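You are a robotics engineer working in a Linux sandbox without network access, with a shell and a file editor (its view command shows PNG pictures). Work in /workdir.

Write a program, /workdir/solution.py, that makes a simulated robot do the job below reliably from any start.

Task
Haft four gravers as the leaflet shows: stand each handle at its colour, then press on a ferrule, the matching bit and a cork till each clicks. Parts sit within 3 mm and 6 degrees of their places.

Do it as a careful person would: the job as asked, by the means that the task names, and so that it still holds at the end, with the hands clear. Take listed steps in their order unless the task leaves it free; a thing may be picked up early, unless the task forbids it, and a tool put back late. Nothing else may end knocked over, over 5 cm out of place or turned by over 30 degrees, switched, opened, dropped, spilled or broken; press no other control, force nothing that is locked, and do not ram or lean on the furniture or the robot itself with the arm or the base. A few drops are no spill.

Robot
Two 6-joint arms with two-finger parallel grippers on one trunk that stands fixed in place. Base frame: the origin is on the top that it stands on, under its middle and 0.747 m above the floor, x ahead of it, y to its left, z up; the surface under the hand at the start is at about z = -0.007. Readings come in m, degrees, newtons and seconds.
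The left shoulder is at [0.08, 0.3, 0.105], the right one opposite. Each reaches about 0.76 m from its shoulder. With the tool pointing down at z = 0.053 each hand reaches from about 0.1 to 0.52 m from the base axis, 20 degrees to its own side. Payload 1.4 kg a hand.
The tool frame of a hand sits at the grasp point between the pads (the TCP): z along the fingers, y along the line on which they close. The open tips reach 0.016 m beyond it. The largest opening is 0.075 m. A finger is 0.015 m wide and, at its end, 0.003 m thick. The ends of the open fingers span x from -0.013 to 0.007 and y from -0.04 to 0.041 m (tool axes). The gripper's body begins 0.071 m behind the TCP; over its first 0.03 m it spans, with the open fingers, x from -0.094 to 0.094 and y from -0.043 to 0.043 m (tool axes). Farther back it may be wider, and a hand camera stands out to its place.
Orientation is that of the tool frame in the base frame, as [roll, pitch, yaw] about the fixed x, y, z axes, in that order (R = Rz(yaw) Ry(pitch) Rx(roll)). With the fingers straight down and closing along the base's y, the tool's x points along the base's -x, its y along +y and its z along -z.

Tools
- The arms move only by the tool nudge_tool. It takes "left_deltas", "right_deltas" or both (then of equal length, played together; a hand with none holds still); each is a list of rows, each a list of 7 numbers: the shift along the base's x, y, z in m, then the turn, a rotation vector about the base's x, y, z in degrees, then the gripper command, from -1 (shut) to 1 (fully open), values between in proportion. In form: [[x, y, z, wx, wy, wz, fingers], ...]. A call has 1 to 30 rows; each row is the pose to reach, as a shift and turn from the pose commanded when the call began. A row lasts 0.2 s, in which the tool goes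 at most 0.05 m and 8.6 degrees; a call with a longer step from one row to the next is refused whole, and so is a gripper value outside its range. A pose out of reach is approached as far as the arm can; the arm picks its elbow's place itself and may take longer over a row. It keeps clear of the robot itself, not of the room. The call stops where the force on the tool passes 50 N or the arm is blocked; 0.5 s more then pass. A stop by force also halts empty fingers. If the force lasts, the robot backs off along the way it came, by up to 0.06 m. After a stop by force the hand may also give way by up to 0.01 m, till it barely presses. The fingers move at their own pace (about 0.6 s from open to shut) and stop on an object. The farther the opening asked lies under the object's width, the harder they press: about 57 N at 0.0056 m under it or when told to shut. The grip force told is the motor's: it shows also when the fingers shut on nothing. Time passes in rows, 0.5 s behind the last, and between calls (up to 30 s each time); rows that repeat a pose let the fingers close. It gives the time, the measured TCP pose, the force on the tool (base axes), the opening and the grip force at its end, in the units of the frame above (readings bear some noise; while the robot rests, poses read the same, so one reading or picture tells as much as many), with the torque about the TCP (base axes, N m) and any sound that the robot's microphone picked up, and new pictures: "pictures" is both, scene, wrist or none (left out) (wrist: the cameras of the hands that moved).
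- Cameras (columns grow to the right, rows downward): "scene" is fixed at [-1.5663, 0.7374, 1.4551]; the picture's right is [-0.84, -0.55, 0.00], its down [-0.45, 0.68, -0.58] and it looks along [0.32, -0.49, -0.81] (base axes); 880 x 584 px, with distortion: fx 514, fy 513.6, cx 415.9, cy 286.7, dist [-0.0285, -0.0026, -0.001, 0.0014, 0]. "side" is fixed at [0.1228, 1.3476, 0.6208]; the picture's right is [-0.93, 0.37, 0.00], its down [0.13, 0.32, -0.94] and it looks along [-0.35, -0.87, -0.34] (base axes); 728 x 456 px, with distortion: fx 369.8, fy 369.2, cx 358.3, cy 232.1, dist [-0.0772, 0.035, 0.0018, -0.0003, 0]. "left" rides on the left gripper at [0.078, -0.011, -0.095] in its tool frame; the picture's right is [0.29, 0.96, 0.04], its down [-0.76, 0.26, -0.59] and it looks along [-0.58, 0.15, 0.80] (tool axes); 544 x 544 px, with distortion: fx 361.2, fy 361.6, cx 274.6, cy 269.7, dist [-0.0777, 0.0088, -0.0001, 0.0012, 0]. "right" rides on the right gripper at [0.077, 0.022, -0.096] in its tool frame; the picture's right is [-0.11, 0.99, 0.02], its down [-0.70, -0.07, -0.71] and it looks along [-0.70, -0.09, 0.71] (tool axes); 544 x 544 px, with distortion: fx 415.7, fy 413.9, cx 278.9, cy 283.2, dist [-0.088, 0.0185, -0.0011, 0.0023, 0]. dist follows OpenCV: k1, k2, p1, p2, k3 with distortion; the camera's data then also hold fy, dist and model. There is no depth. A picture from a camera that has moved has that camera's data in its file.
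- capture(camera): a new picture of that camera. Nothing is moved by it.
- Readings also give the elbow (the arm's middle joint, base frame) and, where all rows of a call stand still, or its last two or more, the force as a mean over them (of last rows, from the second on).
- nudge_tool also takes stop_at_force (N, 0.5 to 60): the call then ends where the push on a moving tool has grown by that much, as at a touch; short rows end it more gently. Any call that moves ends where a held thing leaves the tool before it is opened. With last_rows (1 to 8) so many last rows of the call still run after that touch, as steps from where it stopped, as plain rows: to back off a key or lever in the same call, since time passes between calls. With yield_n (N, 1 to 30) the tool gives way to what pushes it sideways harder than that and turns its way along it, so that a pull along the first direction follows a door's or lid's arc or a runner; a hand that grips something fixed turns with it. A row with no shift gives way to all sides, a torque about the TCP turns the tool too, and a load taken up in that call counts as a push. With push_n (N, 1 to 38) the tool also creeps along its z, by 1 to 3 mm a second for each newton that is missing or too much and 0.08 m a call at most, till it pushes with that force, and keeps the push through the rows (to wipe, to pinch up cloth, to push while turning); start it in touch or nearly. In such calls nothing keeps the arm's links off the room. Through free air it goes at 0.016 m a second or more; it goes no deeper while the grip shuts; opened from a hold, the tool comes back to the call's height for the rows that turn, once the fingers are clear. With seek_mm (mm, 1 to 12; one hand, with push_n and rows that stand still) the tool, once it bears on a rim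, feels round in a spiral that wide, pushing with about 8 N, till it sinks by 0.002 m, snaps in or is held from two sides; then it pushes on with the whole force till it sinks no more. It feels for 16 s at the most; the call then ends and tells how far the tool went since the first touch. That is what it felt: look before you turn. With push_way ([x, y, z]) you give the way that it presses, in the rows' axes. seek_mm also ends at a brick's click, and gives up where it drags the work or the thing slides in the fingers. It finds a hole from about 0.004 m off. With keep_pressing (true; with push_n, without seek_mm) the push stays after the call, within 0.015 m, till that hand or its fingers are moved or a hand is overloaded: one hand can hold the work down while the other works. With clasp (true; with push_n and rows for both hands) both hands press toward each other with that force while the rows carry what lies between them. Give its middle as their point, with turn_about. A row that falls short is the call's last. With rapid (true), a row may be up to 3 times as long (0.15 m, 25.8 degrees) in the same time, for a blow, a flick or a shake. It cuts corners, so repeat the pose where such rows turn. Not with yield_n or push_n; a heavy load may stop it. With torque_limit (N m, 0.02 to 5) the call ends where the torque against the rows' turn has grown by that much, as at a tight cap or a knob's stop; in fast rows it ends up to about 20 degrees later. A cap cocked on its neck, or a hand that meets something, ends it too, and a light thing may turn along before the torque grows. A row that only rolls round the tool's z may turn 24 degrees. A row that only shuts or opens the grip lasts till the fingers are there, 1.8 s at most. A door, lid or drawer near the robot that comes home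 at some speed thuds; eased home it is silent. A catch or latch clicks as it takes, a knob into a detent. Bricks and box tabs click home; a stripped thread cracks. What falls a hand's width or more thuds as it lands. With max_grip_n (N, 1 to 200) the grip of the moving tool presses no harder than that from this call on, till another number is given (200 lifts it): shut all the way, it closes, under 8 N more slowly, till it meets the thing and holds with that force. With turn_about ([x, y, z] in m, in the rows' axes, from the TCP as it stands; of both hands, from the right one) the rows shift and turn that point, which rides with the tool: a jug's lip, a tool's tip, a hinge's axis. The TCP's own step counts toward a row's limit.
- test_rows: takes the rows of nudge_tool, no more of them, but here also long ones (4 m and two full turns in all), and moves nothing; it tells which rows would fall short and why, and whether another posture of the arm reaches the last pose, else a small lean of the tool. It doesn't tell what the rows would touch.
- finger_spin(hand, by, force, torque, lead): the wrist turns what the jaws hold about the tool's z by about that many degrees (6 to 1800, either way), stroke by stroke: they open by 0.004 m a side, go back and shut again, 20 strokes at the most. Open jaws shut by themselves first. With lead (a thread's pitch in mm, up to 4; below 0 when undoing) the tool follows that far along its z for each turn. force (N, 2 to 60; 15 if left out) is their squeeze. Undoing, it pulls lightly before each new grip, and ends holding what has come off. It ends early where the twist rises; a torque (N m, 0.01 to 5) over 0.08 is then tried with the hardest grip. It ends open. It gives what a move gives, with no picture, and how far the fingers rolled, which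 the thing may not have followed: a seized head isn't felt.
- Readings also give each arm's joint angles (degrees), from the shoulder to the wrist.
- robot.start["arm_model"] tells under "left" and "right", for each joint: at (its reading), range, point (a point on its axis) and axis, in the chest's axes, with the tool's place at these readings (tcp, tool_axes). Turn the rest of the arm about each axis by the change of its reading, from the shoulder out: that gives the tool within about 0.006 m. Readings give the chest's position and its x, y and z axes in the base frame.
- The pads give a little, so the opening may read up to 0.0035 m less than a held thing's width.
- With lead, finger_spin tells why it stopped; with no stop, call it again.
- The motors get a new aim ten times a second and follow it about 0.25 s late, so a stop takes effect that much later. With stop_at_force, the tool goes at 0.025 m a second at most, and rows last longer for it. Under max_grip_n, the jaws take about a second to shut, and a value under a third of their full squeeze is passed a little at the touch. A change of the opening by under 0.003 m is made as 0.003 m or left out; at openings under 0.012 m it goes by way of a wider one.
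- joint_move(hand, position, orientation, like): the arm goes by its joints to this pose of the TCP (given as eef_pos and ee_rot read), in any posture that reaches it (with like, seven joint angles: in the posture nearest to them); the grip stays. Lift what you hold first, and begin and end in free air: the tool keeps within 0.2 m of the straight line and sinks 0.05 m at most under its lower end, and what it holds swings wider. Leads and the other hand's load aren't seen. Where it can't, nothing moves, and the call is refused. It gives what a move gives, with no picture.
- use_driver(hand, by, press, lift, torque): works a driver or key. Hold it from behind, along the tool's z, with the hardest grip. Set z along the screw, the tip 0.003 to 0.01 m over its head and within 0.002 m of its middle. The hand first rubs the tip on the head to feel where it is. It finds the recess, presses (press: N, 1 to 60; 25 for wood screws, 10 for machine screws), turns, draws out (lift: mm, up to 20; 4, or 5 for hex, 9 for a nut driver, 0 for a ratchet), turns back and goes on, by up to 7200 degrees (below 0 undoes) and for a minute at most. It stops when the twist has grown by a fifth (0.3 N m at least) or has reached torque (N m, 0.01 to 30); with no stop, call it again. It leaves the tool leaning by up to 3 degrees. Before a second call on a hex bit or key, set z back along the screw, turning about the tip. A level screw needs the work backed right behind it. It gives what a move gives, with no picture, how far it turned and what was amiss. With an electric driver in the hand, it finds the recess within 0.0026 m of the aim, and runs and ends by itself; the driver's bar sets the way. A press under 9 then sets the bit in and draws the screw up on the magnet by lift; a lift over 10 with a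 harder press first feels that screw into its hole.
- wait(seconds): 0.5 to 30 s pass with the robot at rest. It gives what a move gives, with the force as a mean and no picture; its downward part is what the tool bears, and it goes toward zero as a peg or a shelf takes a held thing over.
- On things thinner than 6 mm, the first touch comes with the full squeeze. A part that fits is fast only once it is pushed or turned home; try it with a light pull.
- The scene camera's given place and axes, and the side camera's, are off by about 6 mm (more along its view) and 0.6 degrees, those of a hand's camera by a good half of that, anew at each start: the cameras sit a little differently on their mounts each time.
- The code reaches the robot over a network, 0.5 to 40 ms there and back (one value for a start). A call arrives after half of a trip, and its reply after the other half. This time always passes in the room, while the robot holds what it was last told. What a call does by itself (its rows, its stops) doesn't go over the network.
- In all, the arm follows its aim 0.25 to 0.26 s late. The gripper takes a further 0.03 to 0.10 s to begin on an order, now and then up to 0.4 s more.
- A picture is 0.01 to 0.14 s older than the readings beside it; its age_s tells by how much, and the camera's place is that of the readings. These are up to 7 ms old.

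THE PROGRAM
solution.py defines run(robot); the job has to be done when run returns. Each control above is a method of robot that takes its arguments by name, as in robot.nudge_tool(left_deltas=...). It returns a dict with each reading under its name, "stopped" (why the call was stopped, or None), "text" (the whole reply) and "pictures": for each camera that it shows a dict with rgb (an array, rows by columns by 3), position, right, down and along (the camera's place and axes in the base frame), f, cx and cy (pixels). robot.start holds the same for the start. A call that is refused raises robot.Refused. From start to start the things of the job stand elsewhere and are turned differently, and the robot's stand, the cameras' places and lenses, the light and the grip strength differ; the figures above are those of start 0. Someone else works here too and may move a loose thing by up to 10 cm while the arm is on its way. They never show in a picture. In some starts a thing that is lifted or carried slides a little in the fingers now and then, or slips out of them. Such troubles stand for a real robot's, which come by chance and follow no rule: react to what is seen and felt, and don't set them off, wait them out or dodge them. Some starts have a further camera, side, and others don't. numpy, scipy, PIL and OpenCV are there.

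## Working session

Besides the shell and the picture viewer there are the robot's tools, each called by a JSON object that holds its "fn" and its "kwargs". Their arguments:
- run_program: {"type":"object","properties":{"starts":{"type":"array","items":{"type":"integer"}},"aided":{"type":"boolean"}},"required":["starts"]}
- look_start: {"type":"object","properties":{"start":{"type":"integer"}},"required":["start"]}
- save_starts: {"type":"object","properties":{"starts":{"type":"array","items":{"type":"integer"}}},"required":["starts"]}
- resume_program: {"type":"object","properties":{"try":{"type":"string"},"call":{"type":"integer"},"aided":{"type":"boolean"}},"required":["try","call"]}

Start 0 reads:
time_s: 0.0
left_eef_pos: [0.3977, 0.2942, 0.115]
left_ee_rot: [-179.2, -0.5, -179.9]
left_ft_force: [-0.5, -0.3, 1.3]
left_moment: [0.01, -0.01, -0.02]
left_width: 0.0749
left_grasp_force: 0.1
left_joint angles: [0.5, 25.1, 0.0, 76.3, 79.1, 89.2, 0.6]
left_elbow: [0.192, 0.2989, 0.344]
right_eef_pos: [0.3974, -0.2943, 0.1197]
right_ee_rot: [179.3, -1.5, -179.8]
right_ft_force: [0.4, 0.0, -0.3]
right_moment: [-0.02, 0.02, 0.01]
right_width: 0.0749
right_grasp_force: 0.0
right_joint angles: [0.6, 26.1, 0.0, 73.8, 81.6, 89.3, 0.4]
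right_elbow: [0.1957, -0.2991, 0.3418]
chest position: [0.0, -0.0001, 0.105]
chest axes: [[1.0, 0.0, 0.0], [0.0, 1.0, 0.0], [0.0, 0.0, 1.0]]
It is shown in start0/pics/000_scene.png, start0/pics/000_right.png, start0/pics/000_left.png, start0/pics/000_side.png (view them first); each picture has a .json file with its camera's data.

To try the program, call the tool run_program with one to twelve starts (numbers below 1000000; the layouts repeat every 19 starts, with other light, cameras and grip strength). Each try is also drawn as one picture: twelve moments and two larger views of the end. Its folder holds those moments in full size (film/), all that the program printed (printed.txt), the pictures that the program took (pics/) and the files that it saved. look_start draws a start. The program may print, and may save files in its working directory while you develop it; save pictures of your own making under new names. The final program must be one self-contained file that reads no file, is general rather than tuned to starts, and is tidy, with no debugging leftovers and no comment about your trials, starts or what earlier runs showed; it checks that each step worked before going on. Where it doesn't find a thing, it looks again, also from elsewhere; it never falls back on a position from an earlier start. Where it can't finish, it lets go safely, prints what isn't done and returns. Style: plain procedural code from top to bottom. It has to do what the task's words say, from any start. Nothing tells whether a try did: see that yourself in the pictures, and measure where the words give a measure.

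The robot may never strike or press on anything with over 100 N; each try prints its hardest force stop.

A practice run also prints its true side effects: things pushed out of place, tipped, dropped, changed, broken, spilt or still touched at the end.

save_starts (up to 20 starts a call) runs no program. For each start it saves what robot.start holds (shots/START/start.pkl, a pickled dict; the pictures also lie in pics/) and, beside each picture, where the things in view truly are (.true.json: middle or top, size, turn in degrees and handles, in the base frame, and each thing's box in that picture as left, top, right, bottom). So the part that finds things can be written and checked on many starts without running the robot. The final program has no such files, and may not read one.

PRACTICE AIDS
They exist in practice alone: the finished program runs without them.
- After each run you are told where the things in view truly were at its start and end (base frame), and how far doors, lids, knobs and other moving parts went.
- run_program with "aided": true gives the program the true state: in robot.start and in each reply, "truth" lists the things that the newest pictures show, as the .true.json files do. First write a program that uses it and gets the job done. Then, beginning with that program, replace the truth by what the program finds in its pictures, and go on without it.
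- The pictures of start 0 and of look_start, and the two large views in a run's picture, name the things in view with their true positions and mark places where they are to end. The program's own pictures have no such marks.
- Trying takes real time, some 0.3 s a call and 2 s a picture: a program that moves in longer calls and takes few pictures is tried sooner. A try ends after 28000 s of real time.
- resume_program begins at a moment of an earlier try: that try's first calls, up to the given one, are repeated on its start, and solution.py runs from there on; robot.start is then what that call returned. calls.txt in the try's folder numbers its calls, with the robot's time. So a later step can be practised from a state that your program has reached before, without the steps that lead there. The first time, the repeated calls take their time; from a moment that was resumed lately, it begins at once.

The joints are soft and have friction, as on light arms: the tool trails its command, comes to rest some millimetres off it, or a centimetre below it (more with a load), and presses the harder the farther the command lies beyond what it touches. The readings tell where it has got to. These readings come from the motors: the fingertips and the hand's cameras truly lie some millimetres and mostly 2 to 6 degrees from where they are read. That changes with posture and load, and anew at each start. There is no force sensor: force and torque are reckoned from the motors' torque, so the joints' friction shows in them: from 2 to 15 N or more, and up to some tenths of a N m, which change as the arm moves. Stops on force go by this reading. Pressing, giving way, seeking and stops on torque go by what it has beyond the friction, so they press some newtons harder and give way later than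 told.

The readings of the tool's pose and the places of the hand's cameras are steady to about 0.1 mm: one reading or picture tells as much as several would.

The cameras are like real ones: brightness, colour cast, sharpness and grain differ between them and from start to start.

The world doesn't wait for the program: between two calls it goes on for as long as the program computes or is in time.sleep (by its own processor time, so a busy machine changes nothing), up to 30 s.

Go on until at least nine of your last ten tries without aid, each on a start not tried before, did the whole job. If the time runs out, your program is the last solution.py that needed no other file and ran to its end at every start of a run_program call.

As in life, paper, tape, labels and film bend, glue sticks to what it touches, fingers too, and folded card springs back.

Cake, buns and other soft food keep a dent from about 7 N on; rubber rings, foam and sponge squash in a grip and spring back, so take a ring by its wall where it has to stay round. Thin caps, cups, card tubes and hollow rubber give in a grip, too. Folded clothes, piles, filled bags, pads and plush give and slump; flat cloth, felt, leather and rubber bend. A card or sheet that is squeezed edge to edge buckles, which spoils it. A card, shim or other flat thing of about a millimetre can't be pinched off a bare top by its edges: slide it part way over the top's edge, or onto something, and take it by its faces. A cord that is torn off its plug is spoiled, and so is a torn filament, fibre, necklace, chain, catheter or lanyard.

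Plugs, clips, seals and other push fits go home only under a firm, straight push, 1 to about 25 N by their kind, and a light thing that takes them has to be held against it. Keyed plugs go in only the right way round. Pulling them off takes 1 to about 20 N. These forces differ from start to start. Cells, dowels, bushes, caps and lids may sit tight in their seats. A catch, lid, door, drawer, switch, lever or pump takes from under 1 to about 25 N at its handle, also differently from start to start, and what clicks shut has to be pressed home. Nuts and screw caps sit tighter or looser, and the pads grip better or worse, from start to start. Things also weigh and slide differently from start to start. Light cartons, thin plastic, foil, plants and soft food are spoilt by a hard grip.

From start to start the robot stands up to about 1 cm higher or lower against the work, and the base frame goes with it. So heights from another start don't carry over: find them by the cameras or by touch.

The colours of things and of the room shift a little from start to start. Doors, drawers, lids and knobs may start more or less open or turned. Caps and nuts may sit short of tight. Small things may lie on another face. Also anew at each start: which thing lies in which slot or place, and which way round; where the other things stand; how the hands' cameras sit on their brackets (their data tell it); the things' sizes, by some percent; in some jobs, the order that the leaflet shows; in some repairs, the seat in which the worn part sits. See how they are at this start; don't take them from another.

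```bash
cd /workdir; ls -laR . | head -50; cat start0/pics/*.json; nproc; python3 -V
```

```text
.:
total 16
drwxr-xr-x  4 agent agent 4096 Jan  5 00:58 .
drwxr-xr-x 22 root  root  4096 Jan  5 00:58 ..
drwxr-xr-x  2 agent agent 4096 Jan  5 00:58 pics
drwxr-xr-x  3 agent agent 4096 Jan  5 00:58 start0

./pics:
total 8
drwxr-xr-x 2 agent agent 4096 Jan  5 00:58 .
drwxr-xr-x 4 agent agent 4096 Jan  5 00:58 ..

./start0:
total 12
drwxr-xr-x 3 agent agent 4096 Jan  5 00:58 .
drwxr-xr-x 4 agent agent 4096 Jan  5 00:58 ..
drwxr-xr-x 2 agent agent 4096 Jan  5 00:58 pics

./start0/pics:
total 1976
drwxr-xr-x 2 agent agent   4096 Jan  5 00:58 .
drwxr-xr-x 3 agent agent   4096 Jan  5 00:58 ..
-rw-r--r-- 1 agent agent    275 Jan  1  1970 000_left.json
-rw-r--r-- 1 agent agent 363501 Jan  1  1970 000_left.png
-rw-r--r-- 1 agent agent    275 Jan  1  1970 000_right.json
-rw-r--r-- 1 agent agent 426159 Jan  1  1970 000_right.png
-rw-r--r-- 1 agent agent    279 Jan  1  1970 000_scene.json
-rw-r--r-- 1 agent agent 732282 Jan  1  1970 000_scene.png
-rw-r--r-- 1 agent agent    276 Jan  1  1970 000_side.json
-rw-r--r-- 1 agent agent 470104 Jan  1  1970 000_side.png
{"position": [0.322, 0.2835, 0.2082], "right": [-0.2962, 0.954, -0.0463], "down": [0.7683, 0.2667, 0.582], "along": [0.5675, 0.1369, -0.8119], "f": 361.2, "cx": 274.6, "cy": 269.7, "fy": 361.6, "dist": [-0.0777, 0.0088, -0.0001, 0.0012, 0], "model": "radial", "age_s": 0.035}{"position": [0.3238, -0.2725, 0.2187], "right": [0.1084, 0.9941, -0.007], "down": [0.7233, -0.074, 0.6865], "along": [0.682, -0.0795, -0.727], "f": 415.7, "cx": 278.9, "cy": 283.2, "fy": 413.9, "dist": [-0.088, 0.0185, -0.0011, 0.0023, 0], "model": "radial", "age_s": 0.047}{"position": [-1.5663, 0.7374, 1.4551], "right": [-0.8361, -0.5486, 0.0], "down": [-0.4458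, 0.6794, -0.5829], "along": [0.3198, -0.4873, -0.8126], "f": 514.0, "cx": 415.9, "cy": 286.7, "fy": 513.6, "dist": [-0.0285, -0.0026, -0.001, 0.0014, 0], "model": "radial", "age_s": 0.065}{"position": [0.1228, 1.3476, 0.6208], "right": [-0.9283, 0.3719, 0.0], "down": [0.1265, 0.3157, -0.9404], "along": [-0.3498, -0.8729, -0.3401], "f": 369.8, "cx": 358.3, "cy": 232.1, "fy": 369.2, "dist": [-0.0772, 0.035, 0.0018, -0.0003, 0], "model": "radial", "age_s": 0.086}2
Python 3.13.15
```

View /workdir/start0/pics/000_scene.png

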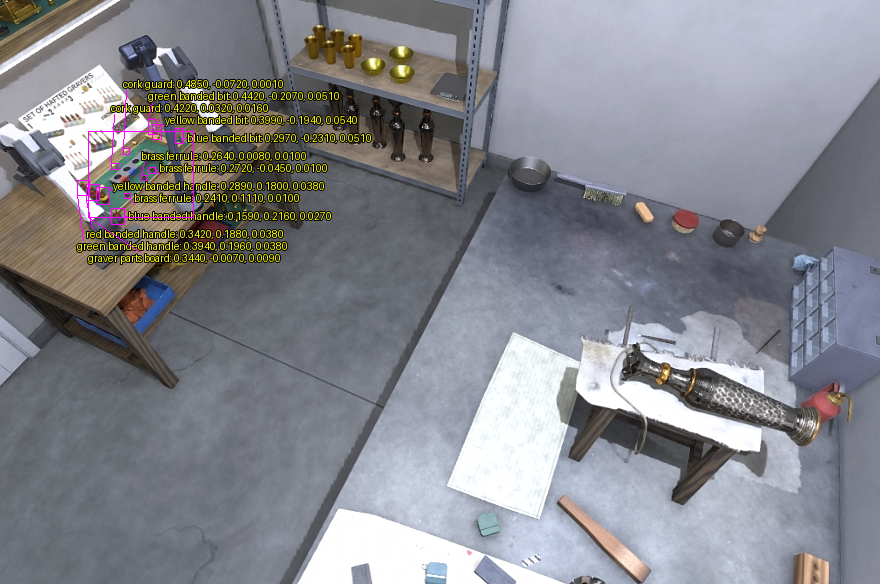

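View /workdir/start0/pics/000_right.png

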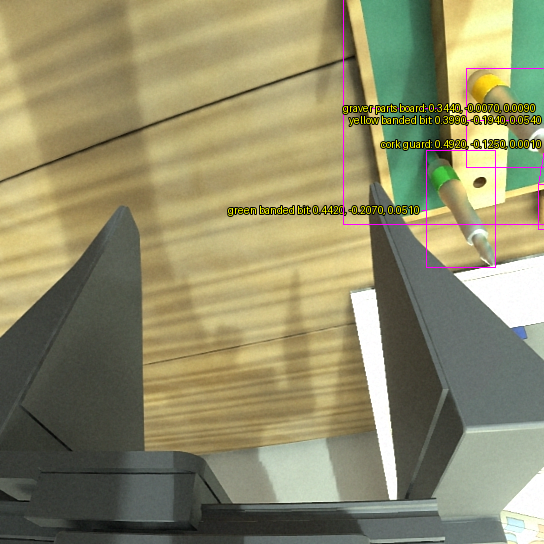

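View /workdir/start0/pics/000_left.png

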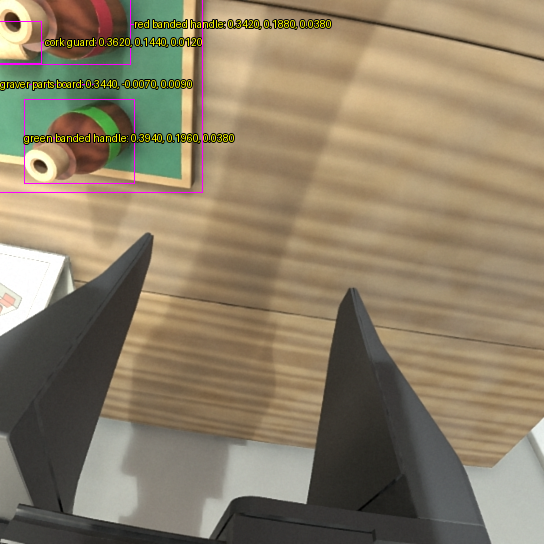

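View /workdir/start0/pics/000_side.png

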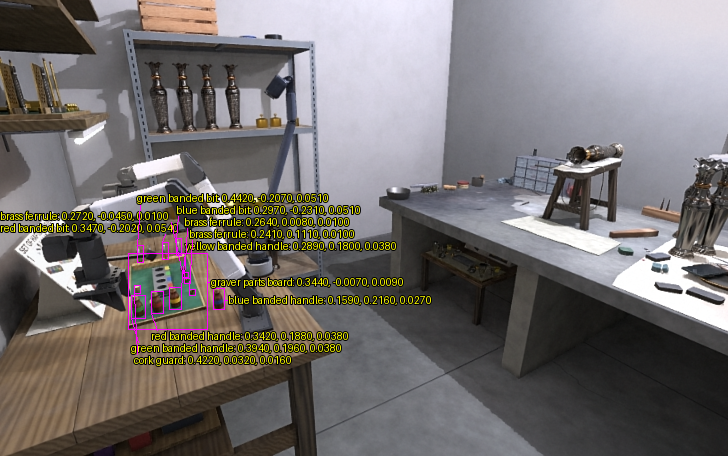

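{"fn": "save_starts", "kwargs": {"starts": [0,1,2,3,4,5,6,7,8,9,10,11,12,13,14,15,16,17,18]}}

```text
shots/0: start.pkl, pics/000_scene.true.json, pics/000_right.true.json, pics/000_left.true.json, pics/000_side.true.json
shots/1: start.pkl, pics/000_scene.true.json, pics/000_right.true.json, pics/000_left.true.json, pics/000_side.true.json
shots/2: start.pkl, pics/000_scene.true.json, pics/000_right.true.json, pics/000_left.true.json, pics/000_side.true.json
shots/3: start.pkl, pics/000_scene.true.json, pics/000_right.true.json, pics/000_left.true.json, pics/000_side.true.json
shots/4: start.pkl, pics/000_scene.true.json, pics/000_right.true.json, pics/000_left.true.json, pics/000_side.true.json
shots/5: start.pkl, pics/000_scene.true.json, pics/000_right.true.json, pics/000_left.true.json, pics/000_side.true.json
shots/6: start.pkl, pics/000_scene.true.json, pics/000_right.true.json, pics/000_left.true.json, pics/000_side.true.json
shots/7: start.pkl, pics/000_scene.true.json, pics/000_right.true.json, pics/000_left.true.json, pics/000_side.true.json
shots/8: start.pkl, pics/000_scene.true.json, pics/000_right.true.json, pics/000_left.true.json, pics/000_side.true.json
shots/9: start.pkl, pics/000_scene.true.json, pics/000_right.true.json, pics/000_left.true.json, pics/000_side.true.json
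shots/10: start.pkl, pics/000_scene.true.json, pics/000_right.true.json, pics/000_left.true.json, pics/000_side.true.json
shots/11: start.pkl, pics/000_scene.true.json, pics/000_right.true.json, pics/000_left.true.json, pics/000_side.true.json
shots/12: start.pkl, pics/000_scene.true.json, pics/000_right.true.json, pics/000_left.true.json, pics/000_side.true.json
shots/13: start.pkl, pics/000_scene.true.json, pics/000_right.true.json, pics/000_left.true.json, pics/000_side.true.json
shots/14: start.pkl, pics/000_scene.true.json, pics/000_right.true.json, pics/000_left.true.json, pics/000_side.true.json
shots/15: start.pkl, pics/000_scene.true.json, pics/000_right.true.json, pics/000_left.true.json, pics/000_side.true.json
shots/16: start.pkl, pics/000_scene.true.json, pics/000_right.true.json, pics/000_left.true.json, pics/000_side.true.json
shots/17: start.pkl, pics/000_scene.true.json, pics/000_right.true.json, pics/000_left.true.json, pics/000_side.true.json
shots/18: start.pkl, pics/000_scene.true.json, pics/000_right.true.json, pics/000_left.true.json, pics/000_side.true.json
```

```bash
cd /workdir; ls shots/0 shots/0/pics shots/1/pics; for f in shots/0/pics/*.true.json; do echo $f; cat $f; echo; done; python3 -c "
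import pickle
d=pickle.load(open('shots/0/start.pkl','rb'))
for k,v in d.items():
    if k=='pictures':
        for c,p in v.items(): print(c,{a:(b if a!='rgb' else b.shape) for a,b in p.items()})
    else: print(k,':',v)
"
```

```text
shots/0:
pics
start.pkl

shots/0/pics:
000_left.json
000_left.png
000_left.true.json
000_right.json
000_right.png
000_right.true.json
000_scene.json
000_scene.png
000_scene.true.json
000_side.json
000_side.png
000_side.true.json

shots/1/pics:
000_left.json
000_left.png
000_left.true.json
000_right.json
000_right.png
000_right.true.json
000_scene.json
000_scene.png
000_scene.true.json
000_side.json
000_side.png
000_side.true.json
shots/0/pics/000_left.true.json
{"time_s": 0.0, "things": [{"name": "red banded handle", "centre": [0.342, 0.188, 0.038], "size": [0.03, 0.03, 0.068], "yaw": -81.0, "tilt": 0, "foot_top_z": [0.005, 0.072], "box": [-8, -18, 130, 64]}, {"name": "blue banded handle", "centre": [0.159, 0.216, 0.027], "size": [0.03, 0.03, 0.068], "yaw": 36.0, "tilt": 0, "foot_top_z": [-0.007, 0.06]}, {"name": "green banded handle", "centre": [0.394, 0.196, 0.038], "size": [0.03, 0.03, 0.068], "yaw": -81.0, "tilt": 0, "foot_top_z": [0.005, 0.072], "box": [24, 99, 134, 183]}, {"name": "yellow banded handle", "centre": [0.289, 0.18, 0.038], "size": [0.03, 0.03, 0.068], "yaw": -81.0, "tilt": 0, "foot_top_z": [0.005, 0.072]}, {"name": "brass ferrule", "centre": [0.241, 0.111, 0.01], "size": [0.019, 0.019, 0.011], "yaw": -129.0, "tilt": 0, "foot_top_z": [0.005, 0.016]}, {"name": "red banded bit", "centre": [0.347, -0.202, 0.054], "size": [0.012, 0.012, 0.093], "yaw": -81.0, "tilt": 0, "foot_top_z": [0.007, 0.1]}, {"name": "cork guard", "centre": [0.362, 0.144, 0.012], "size": [0.016, 0.016, 0.023], "yaw": -168.0, "tilt": 90, "foot_top_z": [0.002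, 0.022], "box": [-8, 21, 41, 63]}, {"name": "brass ferrule", "centre": [0.264, 0.008, 0.01], "size": [0.019, 0.019, 0.011], "yaw": -81.0, "tilt": 0, "foot_top_z": [0.005, 0.016]}, {"name": "blue banded bit", "centre": [0.297, -0.231, 0.051], "size": [0.012, 0.012, 0.093], "yaw": 72.0, "tilt": 0, "foot_top_z": [0.005, 0.097]}, {"name": "cork guard", "centre": [0.422, 0.032, 0.016], "size": [0.016, 0.016, 0.023], "yaw": -81.0, "tilt": 0, "foot_top_z": [0.005, 0.028]}, {"name": "brass ferrule", "centre": [0.272, -0.045, 0.01], "size": [0.019, 0.019, 0.011], "yaw": -81.0, "tilt": 0, "foot_top_z": [0.005, 0.016]}, {"name": "green banded bit", "centre": [0.442, -0.207, 0.051], "size": [0.012, 0.012, 0.093], "yaw": 108.0, "tilt": 0, "foot_top_z": [0.005, 0.097]}, {"name": "cork guard", "centre": [0.485, -0.072, 0.001], "size": [0.016, 0.016, 0.023], "yaw": -76.0, "tilt": 90, "foot_top_z": [-0.007, 0.009]}, {"name": "yellow banded bit", "centre": [0.399, -0.194, 0.054], "size": [0.012, 0.012, 0.093], "yaw": -81.0, "tilt": 0, "foot_top_z": [0.007, 0.1]}, {"name": "cork guard", "centre": [0.492, -0.125, 0.001], "size": [0.016, 0.016, 0.023], "yaw": -166.0, "tilt": 90, "foot_top_z": [-0.007, 0.009]}, {"name": "graver parts board", "centre": [0.344, -0.007, 0.009], "size": [0.483, 0.222, 0.032], "yaw": -81.0, "tilt": 0, "foot_top_z": [-0.007, 0.025], "box": [-15, -21, 202, 192]}]}
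shots/0/pics/000_right.true.json
{"time_s": 0.0, "things": [{"name": "red banded handle", "centre": [0.342, 0.188, 0.038], "size": [0.03, 0.03, 0.068], "yaw": -81.0, "tilt": 0, "foot_top_z": [0.005, 0.072]}, {"name": "blue banded handle", "centre": [0.159, 0.216, 0.027], "size": [0.03, 0.03, 0.068], "yaw": 36.0, "tilt": 0, "foot_top_z": [-0.007, 0.06]}, {"name": "green banded handle", "centre": [0.394, 0.196, 0.038], "size": [0.03, 0.03, 0.068], "yaw": -81.0, "tilt": 0, "foot_top_z": [0.005, 0.072]}, {"name": "yellow banded handle", "centre": [0.289, 0.18, 0.038], "size": [0.03, 0.03, 0.068], "yaw": -81.0, "tilt": 0, "foot_top_z": [0.005, 0.072]}, {"name": "brass ferrule", "centre": [0.241, 0.111, 0.01], "size": [0.019, 0.019, 0.011], "yaw": -129.0, "tilt": 0, "foot_top_z": [0.005, 0.016]}, {"name": "red banded bit", "centre": [0.347, -0.202, 0.054], "size": [0.012, 0.012, 0.093], "yaw": -81.0, "tilt": 0, "foot_top_z": [0.007, 0.1]}, {"name": "cork guard", "centre": [0.362, 0.144, 0.012], "size": [0.016, 0.016, 0.023], "yaw": -168.0, "tilt": 90, "foot_top_z": [0.002, 0.022]}, {"name": "brass ferrule", "centre": [0.264, 0.008, 0.01], "size": [0.019, 0.019, 0.011], "yaw": -81.0, "tilt": 0, "foot_top_z": [0.005, 0.016]}, {"name": "blue banded bit", "centre": [0.297, -0.231, 0.051], "size": [0.012, 0.012, 0.093], "yaw": 72.0, "tilt": 0, "foot_top_z": [0.005, 0.097]}, {"name": "cork guard", "centre": [0.422, 0.032, 0.016], "size": [0.016, 0.016, 0.023], "yaw": -81.0, "tilt": 0, "foot_top_z": [0.005, 0.028]}, {"name": "brass ferrule", "centre": [0.272, -0.045, 0.01], "size": [0.019, 0.019, 0.011], "yaw": -81.0, "tilt": 0, "foot_top_z": [0.005, 0.016]}, {"name": "green banded bit", "centre": [0.442, -0.207, 0.051], "size": [0.012, 0.012, 0.093], "yaw": 108.0, "tilt": 0, "foot_top_z":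 [0.005, 0.097], "box": [426, 150, 495, 267]}, {"name": "cork guard", "centre": [0.485, -0.072, 0.001], "size": [0.016, 0.016, 0.023], "yaw": -76.0, "tilt": 90, "foot_top_z": [-0.007, 0.009]}, {"name": "yellow banded bit", "centre": [0.399, -0.194, 0.054], "size": [0.012, 0.012, 0.093], "yaw": -81.0, "tilt": 0, "foot_top_z": [0.007, 0.1], "box": [466, 68, 567, 167]}, {"name": "cork guard", "centre": [0.492, -0.125, 0.001], "size": [0.016, 0.016, 0.023], "yaw": -166.0, "tilt": 90, "foot_top_z": [-0.007, 0.009], "box": [538, 184, 570, 229]}, {"name": "graver parts board", "centre": [0.344, -0.007, 0.009], "size": [0.483, 0.222, 0.032], "yaw": -81.0, "tilt": 0, "foot_top_z": [-0.007, 0.025], "box": [343, -10, 574, 224]}]}
shots/0/pics/000_scene.true.json
{"time_s": 0.0, "things": [{"name": "red banded handle", "centre": [0.342, 0.188, 0.038], "size": [0.03, 0.03, 0.068], "yaw": -81.0, "tilt": 0, "foot_top_z": [0.005, 0.072], "box": [86, 184, 99, 200]}, {"name": "blue banded handle", "centre": [0.159, 0.216, 0.027], "size": [0.03, 0.03, 0.068], "yaw": 36.0, "tilt": 0, "foot_top_z": [-0.007, 0.06], "box": [111, 208, 124, 224]}, {"name": "green banded handle", "centre": [0.394, 0.196, 0.038], "size": [0.03, 0.03, 0.068], "yaw": -81.0, "tilt": 0, "foot_top_z": [0.005, 0.072], "box": [77, 180, 89, 195]}, {"name": "yellow banded handle", "centre": [0.289, 0.18, 0.038], "size": [0.03, 0.03, 0.068], "yaw": -81.0, "tilt": 0, "foot_top_z": [0.005, 0.072], "box": [96, 187, 109, 204]}, {"name": "brass ferrule", "centre": [0.241, 0.111, 0.01], "size": [0.019, 0.019, 0.011], "yaw": -129.0, "tilt": 0, "foot_top_z": [0.005, 0.016], "box": [124, 193, 130, 198]}, {"name": "red banded bit", "centre": [0.347, -0.202, 0.054], "size": [0.012, 0.012, 0.093], "yaw": -81.0, "tilt": 0, "foot_top_z":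 [0.007, 0.1]}, {"name": "cork guard", "centre": [0.362, 0.144, 0.012], "size": [0.016, 0.016, 0.023], "yaw": -168.0, "tilt": 90, "foot_top_z": [0.002, 0.022]}, {"name": "brass ferrule", "centre": [0.264, 0.008, 0.01], "size": [0.019, 0.019, 0.011], "yaw": -81.0, "tilt": 0, "foot_top_z": [0.005, 0.016], "box": [141, 175, 147, 180]}, {"name": "blue banded bit", "centre": [0.297, -0.231, 0.051], "size": [0.012, 0.012, 0.093], "yaw": 72.0, "tilt": 0, "foot_top_z": [0.005, 0.097], "box": [175, 128, 183, 143]}, {"name": "cork guard", "centre": [0.422, 0.032, 0.016], "size": [0.016, 0.016, 0.023], "yaw": -81.0, "tilt": 0, "foot_top_z": [0.005, 0.028], "box": [111, 163, 118, 169]}, {"name": "brass ferrule", "centre": [0.272, -0.045, 0.01], "size": [0.019, 0.019, 0.011], "yaw": -81.0, "tilt": 0, "foot_top_z": [0.005, 0.016], "box": [149, 167, 155, 173]}, {"name": "green banded bit", "centre": [0.442, -0.207, 0.051], "size": [0.012, 0.012, 0.093], "yaw": 108.0, "tilt": 0, "foot_top_z": [0.005, 0.097], "box": [148, 119, 156, 134]}, {"name": "cork guard", "centre": [0.485, -0.072, 0.001], "size": [0.016, 0.016, 0.023], "yaw": -76.0, "tilt": 90, "foot_top_z": [-0.007, 0.009], "box": [123, 148, 129, 154]}, {"name": "yellow banded bit", "centre": [0.399, -0.194, 0.054], "size": [0.012, 0.012, 0.093], "yaw": -81.0, "tilt": 0, "foot_top_z": [0.007, 0.1], "box": [152, 124, 161, 139]}, {"name": "cork guard", "centre": [0.492, -0.125, 0.001], "size": [0.016, 0.016, 0.023], "yaw": -166.0, "tilt": 90, "foot_top_z": [-0.007, 0.009]}, {"name": "graver parts board", "centre": [0.344, -0.007, 0.009], "size": [0.483, 0.222, 0.032], "yaw": -81.0, "tilt": 0, "foot_top_z": [-0.007, 0.025], "box": [88, 131, 193, 217]}]}
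shots/0/pics/000_side.true.json
{"time_s": 0.0, "things": [{"name": "red banded handle", "centre": [0.342, 0.188, 0.038], "size": [0.03, 0.03, 0.068], "yaw": -81.0, "tilt": 0, "foot_top_z": [0.005, 0.072], "box": [151, 291, 163, 313]}, {"name": "blue banded handle", "centre": [0.159, 0.216, 0.027], "size": [0.03, 0.03, 0.068], "yaw": 36.0, "tilt": 0, "foot_top_z": [-0.007, 0.06], "box": [213, 288, 224, 309]}, {"name": "green banded handle", "centre": [0.394, 0.196, 0.038], "size": [0.03, 0.03, 0.068], "yaw": -81.0, "tilt": 0, "foot_top_z": [0.005, 0.072], "box": [131, 295, 145, 318]}, {"name": "yellow banded handle", "centre": [0.289, 0.18, 0.038], "size": [0.03, 0.03, 0.068], "yaw": -81.0, "tilt": 0, "foot_top_z": [0.005, 0.072], "box": [169, 287, 181, 309]}, {"name": "brass ferrule", "centre": [0.241, 0.111, 0.01], "size": [0.019, 0.019, 0.011], "yaw": -129.0, "tilt": 0, "foot_top_z": [0.005, 0.016], "box": [189, 289, 195, 295]}, {"name": "red banded bit", "centre": [0.347, -0.202, 0.054], "size": [0.012, 0.012, 0.093], "yaw": -81.0, "tilt": 0, "foot_top_z": [0.007, 0.1], "box": [162, 242, 168, 259]}, {"name": "cork guard", "centre": [0.362, 0.144, 0.012], "size": [0.016, 0.016, 0.023], "yaw": -168.0, "tilt": 90, "foot_top_z": [0.002, 0.022]}, {"name": "brass ferrule", "centre": [0.264, 0.008, 0.01], "size": [0.019, 0.019, 0.011], "yaw": -81.0, "tilt": 0, "foot_top_z": [0.005, 0.016], "box": [184, 278, 190, 283]}, {"name": "blue banded bit", "centre": [0.297, -0.231, 0.051], "size": [0.012, 0.012, 0.093], "yaw": 72.0, "tilt": 0, "foot_top_z": [0.005, 0.097], "box": [176, 238, 181, 255]}, {"name": "cork guard", "centre": [0.422, 0.032, 0.016], "size": [0.016, 0.016, 0.023], "yaw": -81.0, "tilt": 0, "foot_top_z": [0.005, 0.028], "box": [134, 285, 140, 293]}, {"name": "brass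 ferrule", "centre": [0.272, -0.045, 0.01], "size": [0.019, 0.019, 0.011], "yaw": -81.0, "tilt": 0, "foot_top_z": [0.005, 0.016], "box": [182, 272, 188, 277]}, {"name": "green banded bit", "centre": [0.442, -0.207, 0.051], "size": [0.012, 0.012, 0.093], "yaw": 108.0, "tilt": 0, "foot_top_z": [0.005, 0.097], "box": [137, 245, 143, 262]}, {"name": "cork guard", "centre": [0.485, -0.072, 0.001], "size": [0.016, 0.016, 0.023], "yaw": -76.0, "tilt": 90, "foot_top_z": [-0.007, 0.009]}, {"name": "yellow banded bit", "centre": [0.399, -0.194, 0.054], "size": [0.012, 0.012, 0.093], "yaw": -81.0, "tilt": 0, "foot_top_z": [0.007, 0.1]}, {"name": "cork guard", "centre": [0.492, -0.125, 0.001], "size": [0.016, 0.016, 0.023], "yaw": -166.0, "tilt": 90, "foot_top_z": [-0.007, 0.009]}, {"name": "graver parts board", "centre": [0.344, -0.007, 0.009], "size": [0.483, 0.222, 0.032], "yaw": -81.0, "tilt": 0, "foot_top_z": [-0.007, 0.025], "box": [128, 253, 207, 329]}]}
stopped : None
text : time_s: 0.0
left_eef_pos: [0.3977, 0.2942, 0.115]
left_ee_rot: [-179.2, -0.5, -179.9]
left_ft_force: [-0.5, -0.3, 1.3]
left_moment: [0.01, -0.01, -0.02]
left_width: 0.0749
left_grasp_force: 0.1
left_joint angles: [0.5, 25.1, 0.0, 76.3, 79.1, 89.2, 0.6]
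left_elbow: [0.192, 0.2989, 0.344]
right_eef_pos: [0.3974, -0.2943, 0.1197]
right_ee_rot: [179.3, -1.5, -179.8]
right_ft_force: [0.4, 0.0, -0.3]
right_moment: [-0.02, 0.02, 0.01]
right_width: 0.0749
right_grasp_force: 0.0
right_joint angles: [0.6, 26.1, 0.0, 73.8, 81.6, 89.3, 0.4]
right_elbow: [0.1957, -0.2991, 0.3418]
chest position: [0.0, -0.0001, 0.105]
chest axes: [[1.0, 0.0, 0.0], [0.0, 1.0, 0.0], [0.0, 0.0, 1.0]]
time_s : 0.0
left_eef_pos : [0.3977, 0.2942, 0.115]
left_ee_rot : [-179.2, -0.5, -179.9]
left_ft_force : [-0.5, -0.3, 1.3]
left_moment : [0.01, -0.01, -0.02]
left_width : 0.0749
left_grasp_force : 0.1
left_joint angles : [0.5, 25.1, 0.0, 76.3, 79.1, 89.2, 0.6]
left_elbow : [0.192, 0.2989, 0.344]
right_eef_pos : [0.3974, -0.2943, 0.1197]
right_ee_rot : [179.3, -1.5, -179.8]
right_ft_force : [0.4, 0.0, -0.3]
right_moment : [-0.02, 0.02, 0.01]
right_width : 0.0749
right_grasp_force : 0.0
right_joint angles : [0.6, 26.1, 0.0, 73.8, 81.6, 89.3, 0.4]
right_elbow : [0.1957, -0.2991, 0.3418]
chest position : [0.0, -0.0001, 0.105]
chest axes : [[1.0, 0.0, 0.0], [0.0, 1.0, 0.0], [0.0, 0.0, 1.0]]
scene {'position': array([-1.5663,  0.7374,  1.4551]), 'right': array([-0.8361, -0.5486,  0.    ]), 'down': array([-0.4458,  0.6794, -0.5829]), 'along': array([ 0.3198, -0.4873, -0.8126]), 'f': 514.0, 'cx': 415.9, 'cy': 286.7, 'fy': 513.6, 'dist': array([-0.0285, -0.0026, -0.001 ,  0.0014,  0.    ]), 'model': 'radial', 'age_s': 0.065, 'rgb': (584, 880, 3)}
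right {'position': array([ 0.3238, -0.2725,  0.2187]), 'right': array([ 0.1084,  0.9941, -0.007 ]), 'down': array([ 0.7233, -0.074 ,  0.6865]), 'along': array([ 0.682 , -0.0795, -0.727 ]), 'f': 415.7, 'cx': 278.9, 'cy': 283.2, 'fy': 413.9, 'dist': array([-0.088 ,  0.0185, -0.0011,  0.0023,  0.    ]), 'model': 'radial', 'age_s': 0.047, 'rgb': (544, 544, 3)}
left {'position': array([0.322 , 0.2835, 0.2082]), 'right': array([-0.2962,  0.954 , -0.0463]), 'down': array([0.7683, 0.2667, 0.582 ]), 'along': array([ 0.5675,  0.1369, -0.8119]), 'f': 361.2, 'cx': 274.6, 'cy': 269.7, 'fy': 361.6, 'dist': array([-0.0777,  0.0088, -0.0001,  0.0012,  0.    ]), 'model': 'radial', 'age_s': 0.035, 'rgb': (544, 544, 3)}
side {'position': array([0.1228, 1.3476, 0.6208]), 'right': array([-0.9283,  0.3719,  0.    ]), 'down': array([ 0.1265,  0.3157, -0.9404]), 'along': array([-0.3498, -0.8729, -0.3401]), 'f': 369.8, 'cx': 358.3, 'cy': 232.1, 'fy': 369.2, 'dist': array([-0.0772,  0.035 ,  0.0018, -0.0003,  0.    ]), 'model': 'radial', 'age_s': 0.086, 'rgb': (456, 728, 3)}
arm_model : {'left': {'at': [0.5, 25.05, 0.0, 76.3, 79.11, 89.23, 0.6], 'range': [[-148.0, 173.0], [-88.0, 118.0], [0.0, 0.0], [2.0, 175.0], [-88.0, 88.0], [2.0, 178.0], [-118.0, 118.0]], 'point': [[0.06, 0.3, -0.0409], [0.08, 0.2998, 0.0], [0.08, 0.2998, 0.0], [0.1918, 0.2988, 0.2392], [0.4438, 0.2966, 0.2498], [0.4827, 0.2963, 0.1755], [0.4429, 0.2962, 0.1405]], 'axis': [[0.0, 0.0, -1.0], [0.0088, 1.0, 0.0], [0.0, 0.0, 0.0], [0.0088, 1.0, 0.0], [0.0088, 1.0, 0.0], [0.9999, -0.0088, -0.0081], [0.0082, 0.0134, 0.9999]], 'slides': [False, False, False, False, False, False, False], 'tcp': [0.3978, 0.2943, 0.0099], 'tool_axes': [[-1.0, -0.0017, 0.0082], [-0.0018, 0.9999, -0.0134], [-0.0082, -0.0134, -0.9999]]}, 'right': {'at': [0.58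, 26.13, 0.0, 73.81, 81.56, 89.31, 0.35], 'range': [[-148.0, 173.0], [-88.0, 118.0], [0.0, 0.0], [2.0, 175.0], [-88.0, 88.0], [2.0, 178.0], [-118.0, 118.0]], 'point': [[0.06, -0.3, -0.0409], [0.08, -0.2998, 0.0], [0.08, -0.2998, 0.0], [0.1963, -0.2986, 0.2371], [0.4479, -0.2961, 0.2539], [0.4855, -0.2957, 0.1789], [0.4451, -0.2957, 0.1446]], 'axis': [[0.0, 0.0, 1.0], [-0.0101, 1.0, 0.0], [0.0, 0.0, 0.0], [-0.0101, 1.0, 0.0], [-0.0101, 1.0, 0.0], [-0.9996, -0.0101, 0.0261], [-0.0262, 0.0118, -0.9996]], 'slides': [False, False, False, False, False, False, False], 'tcp': [0.3976, -0.2943, 0.0148], 'tool_axes': [[-0.9997, -0.004, 0.0262], [-0.0037, 0.9999, 0.0119], [-0.0262, 0.0118, -0.9996]]}}
```

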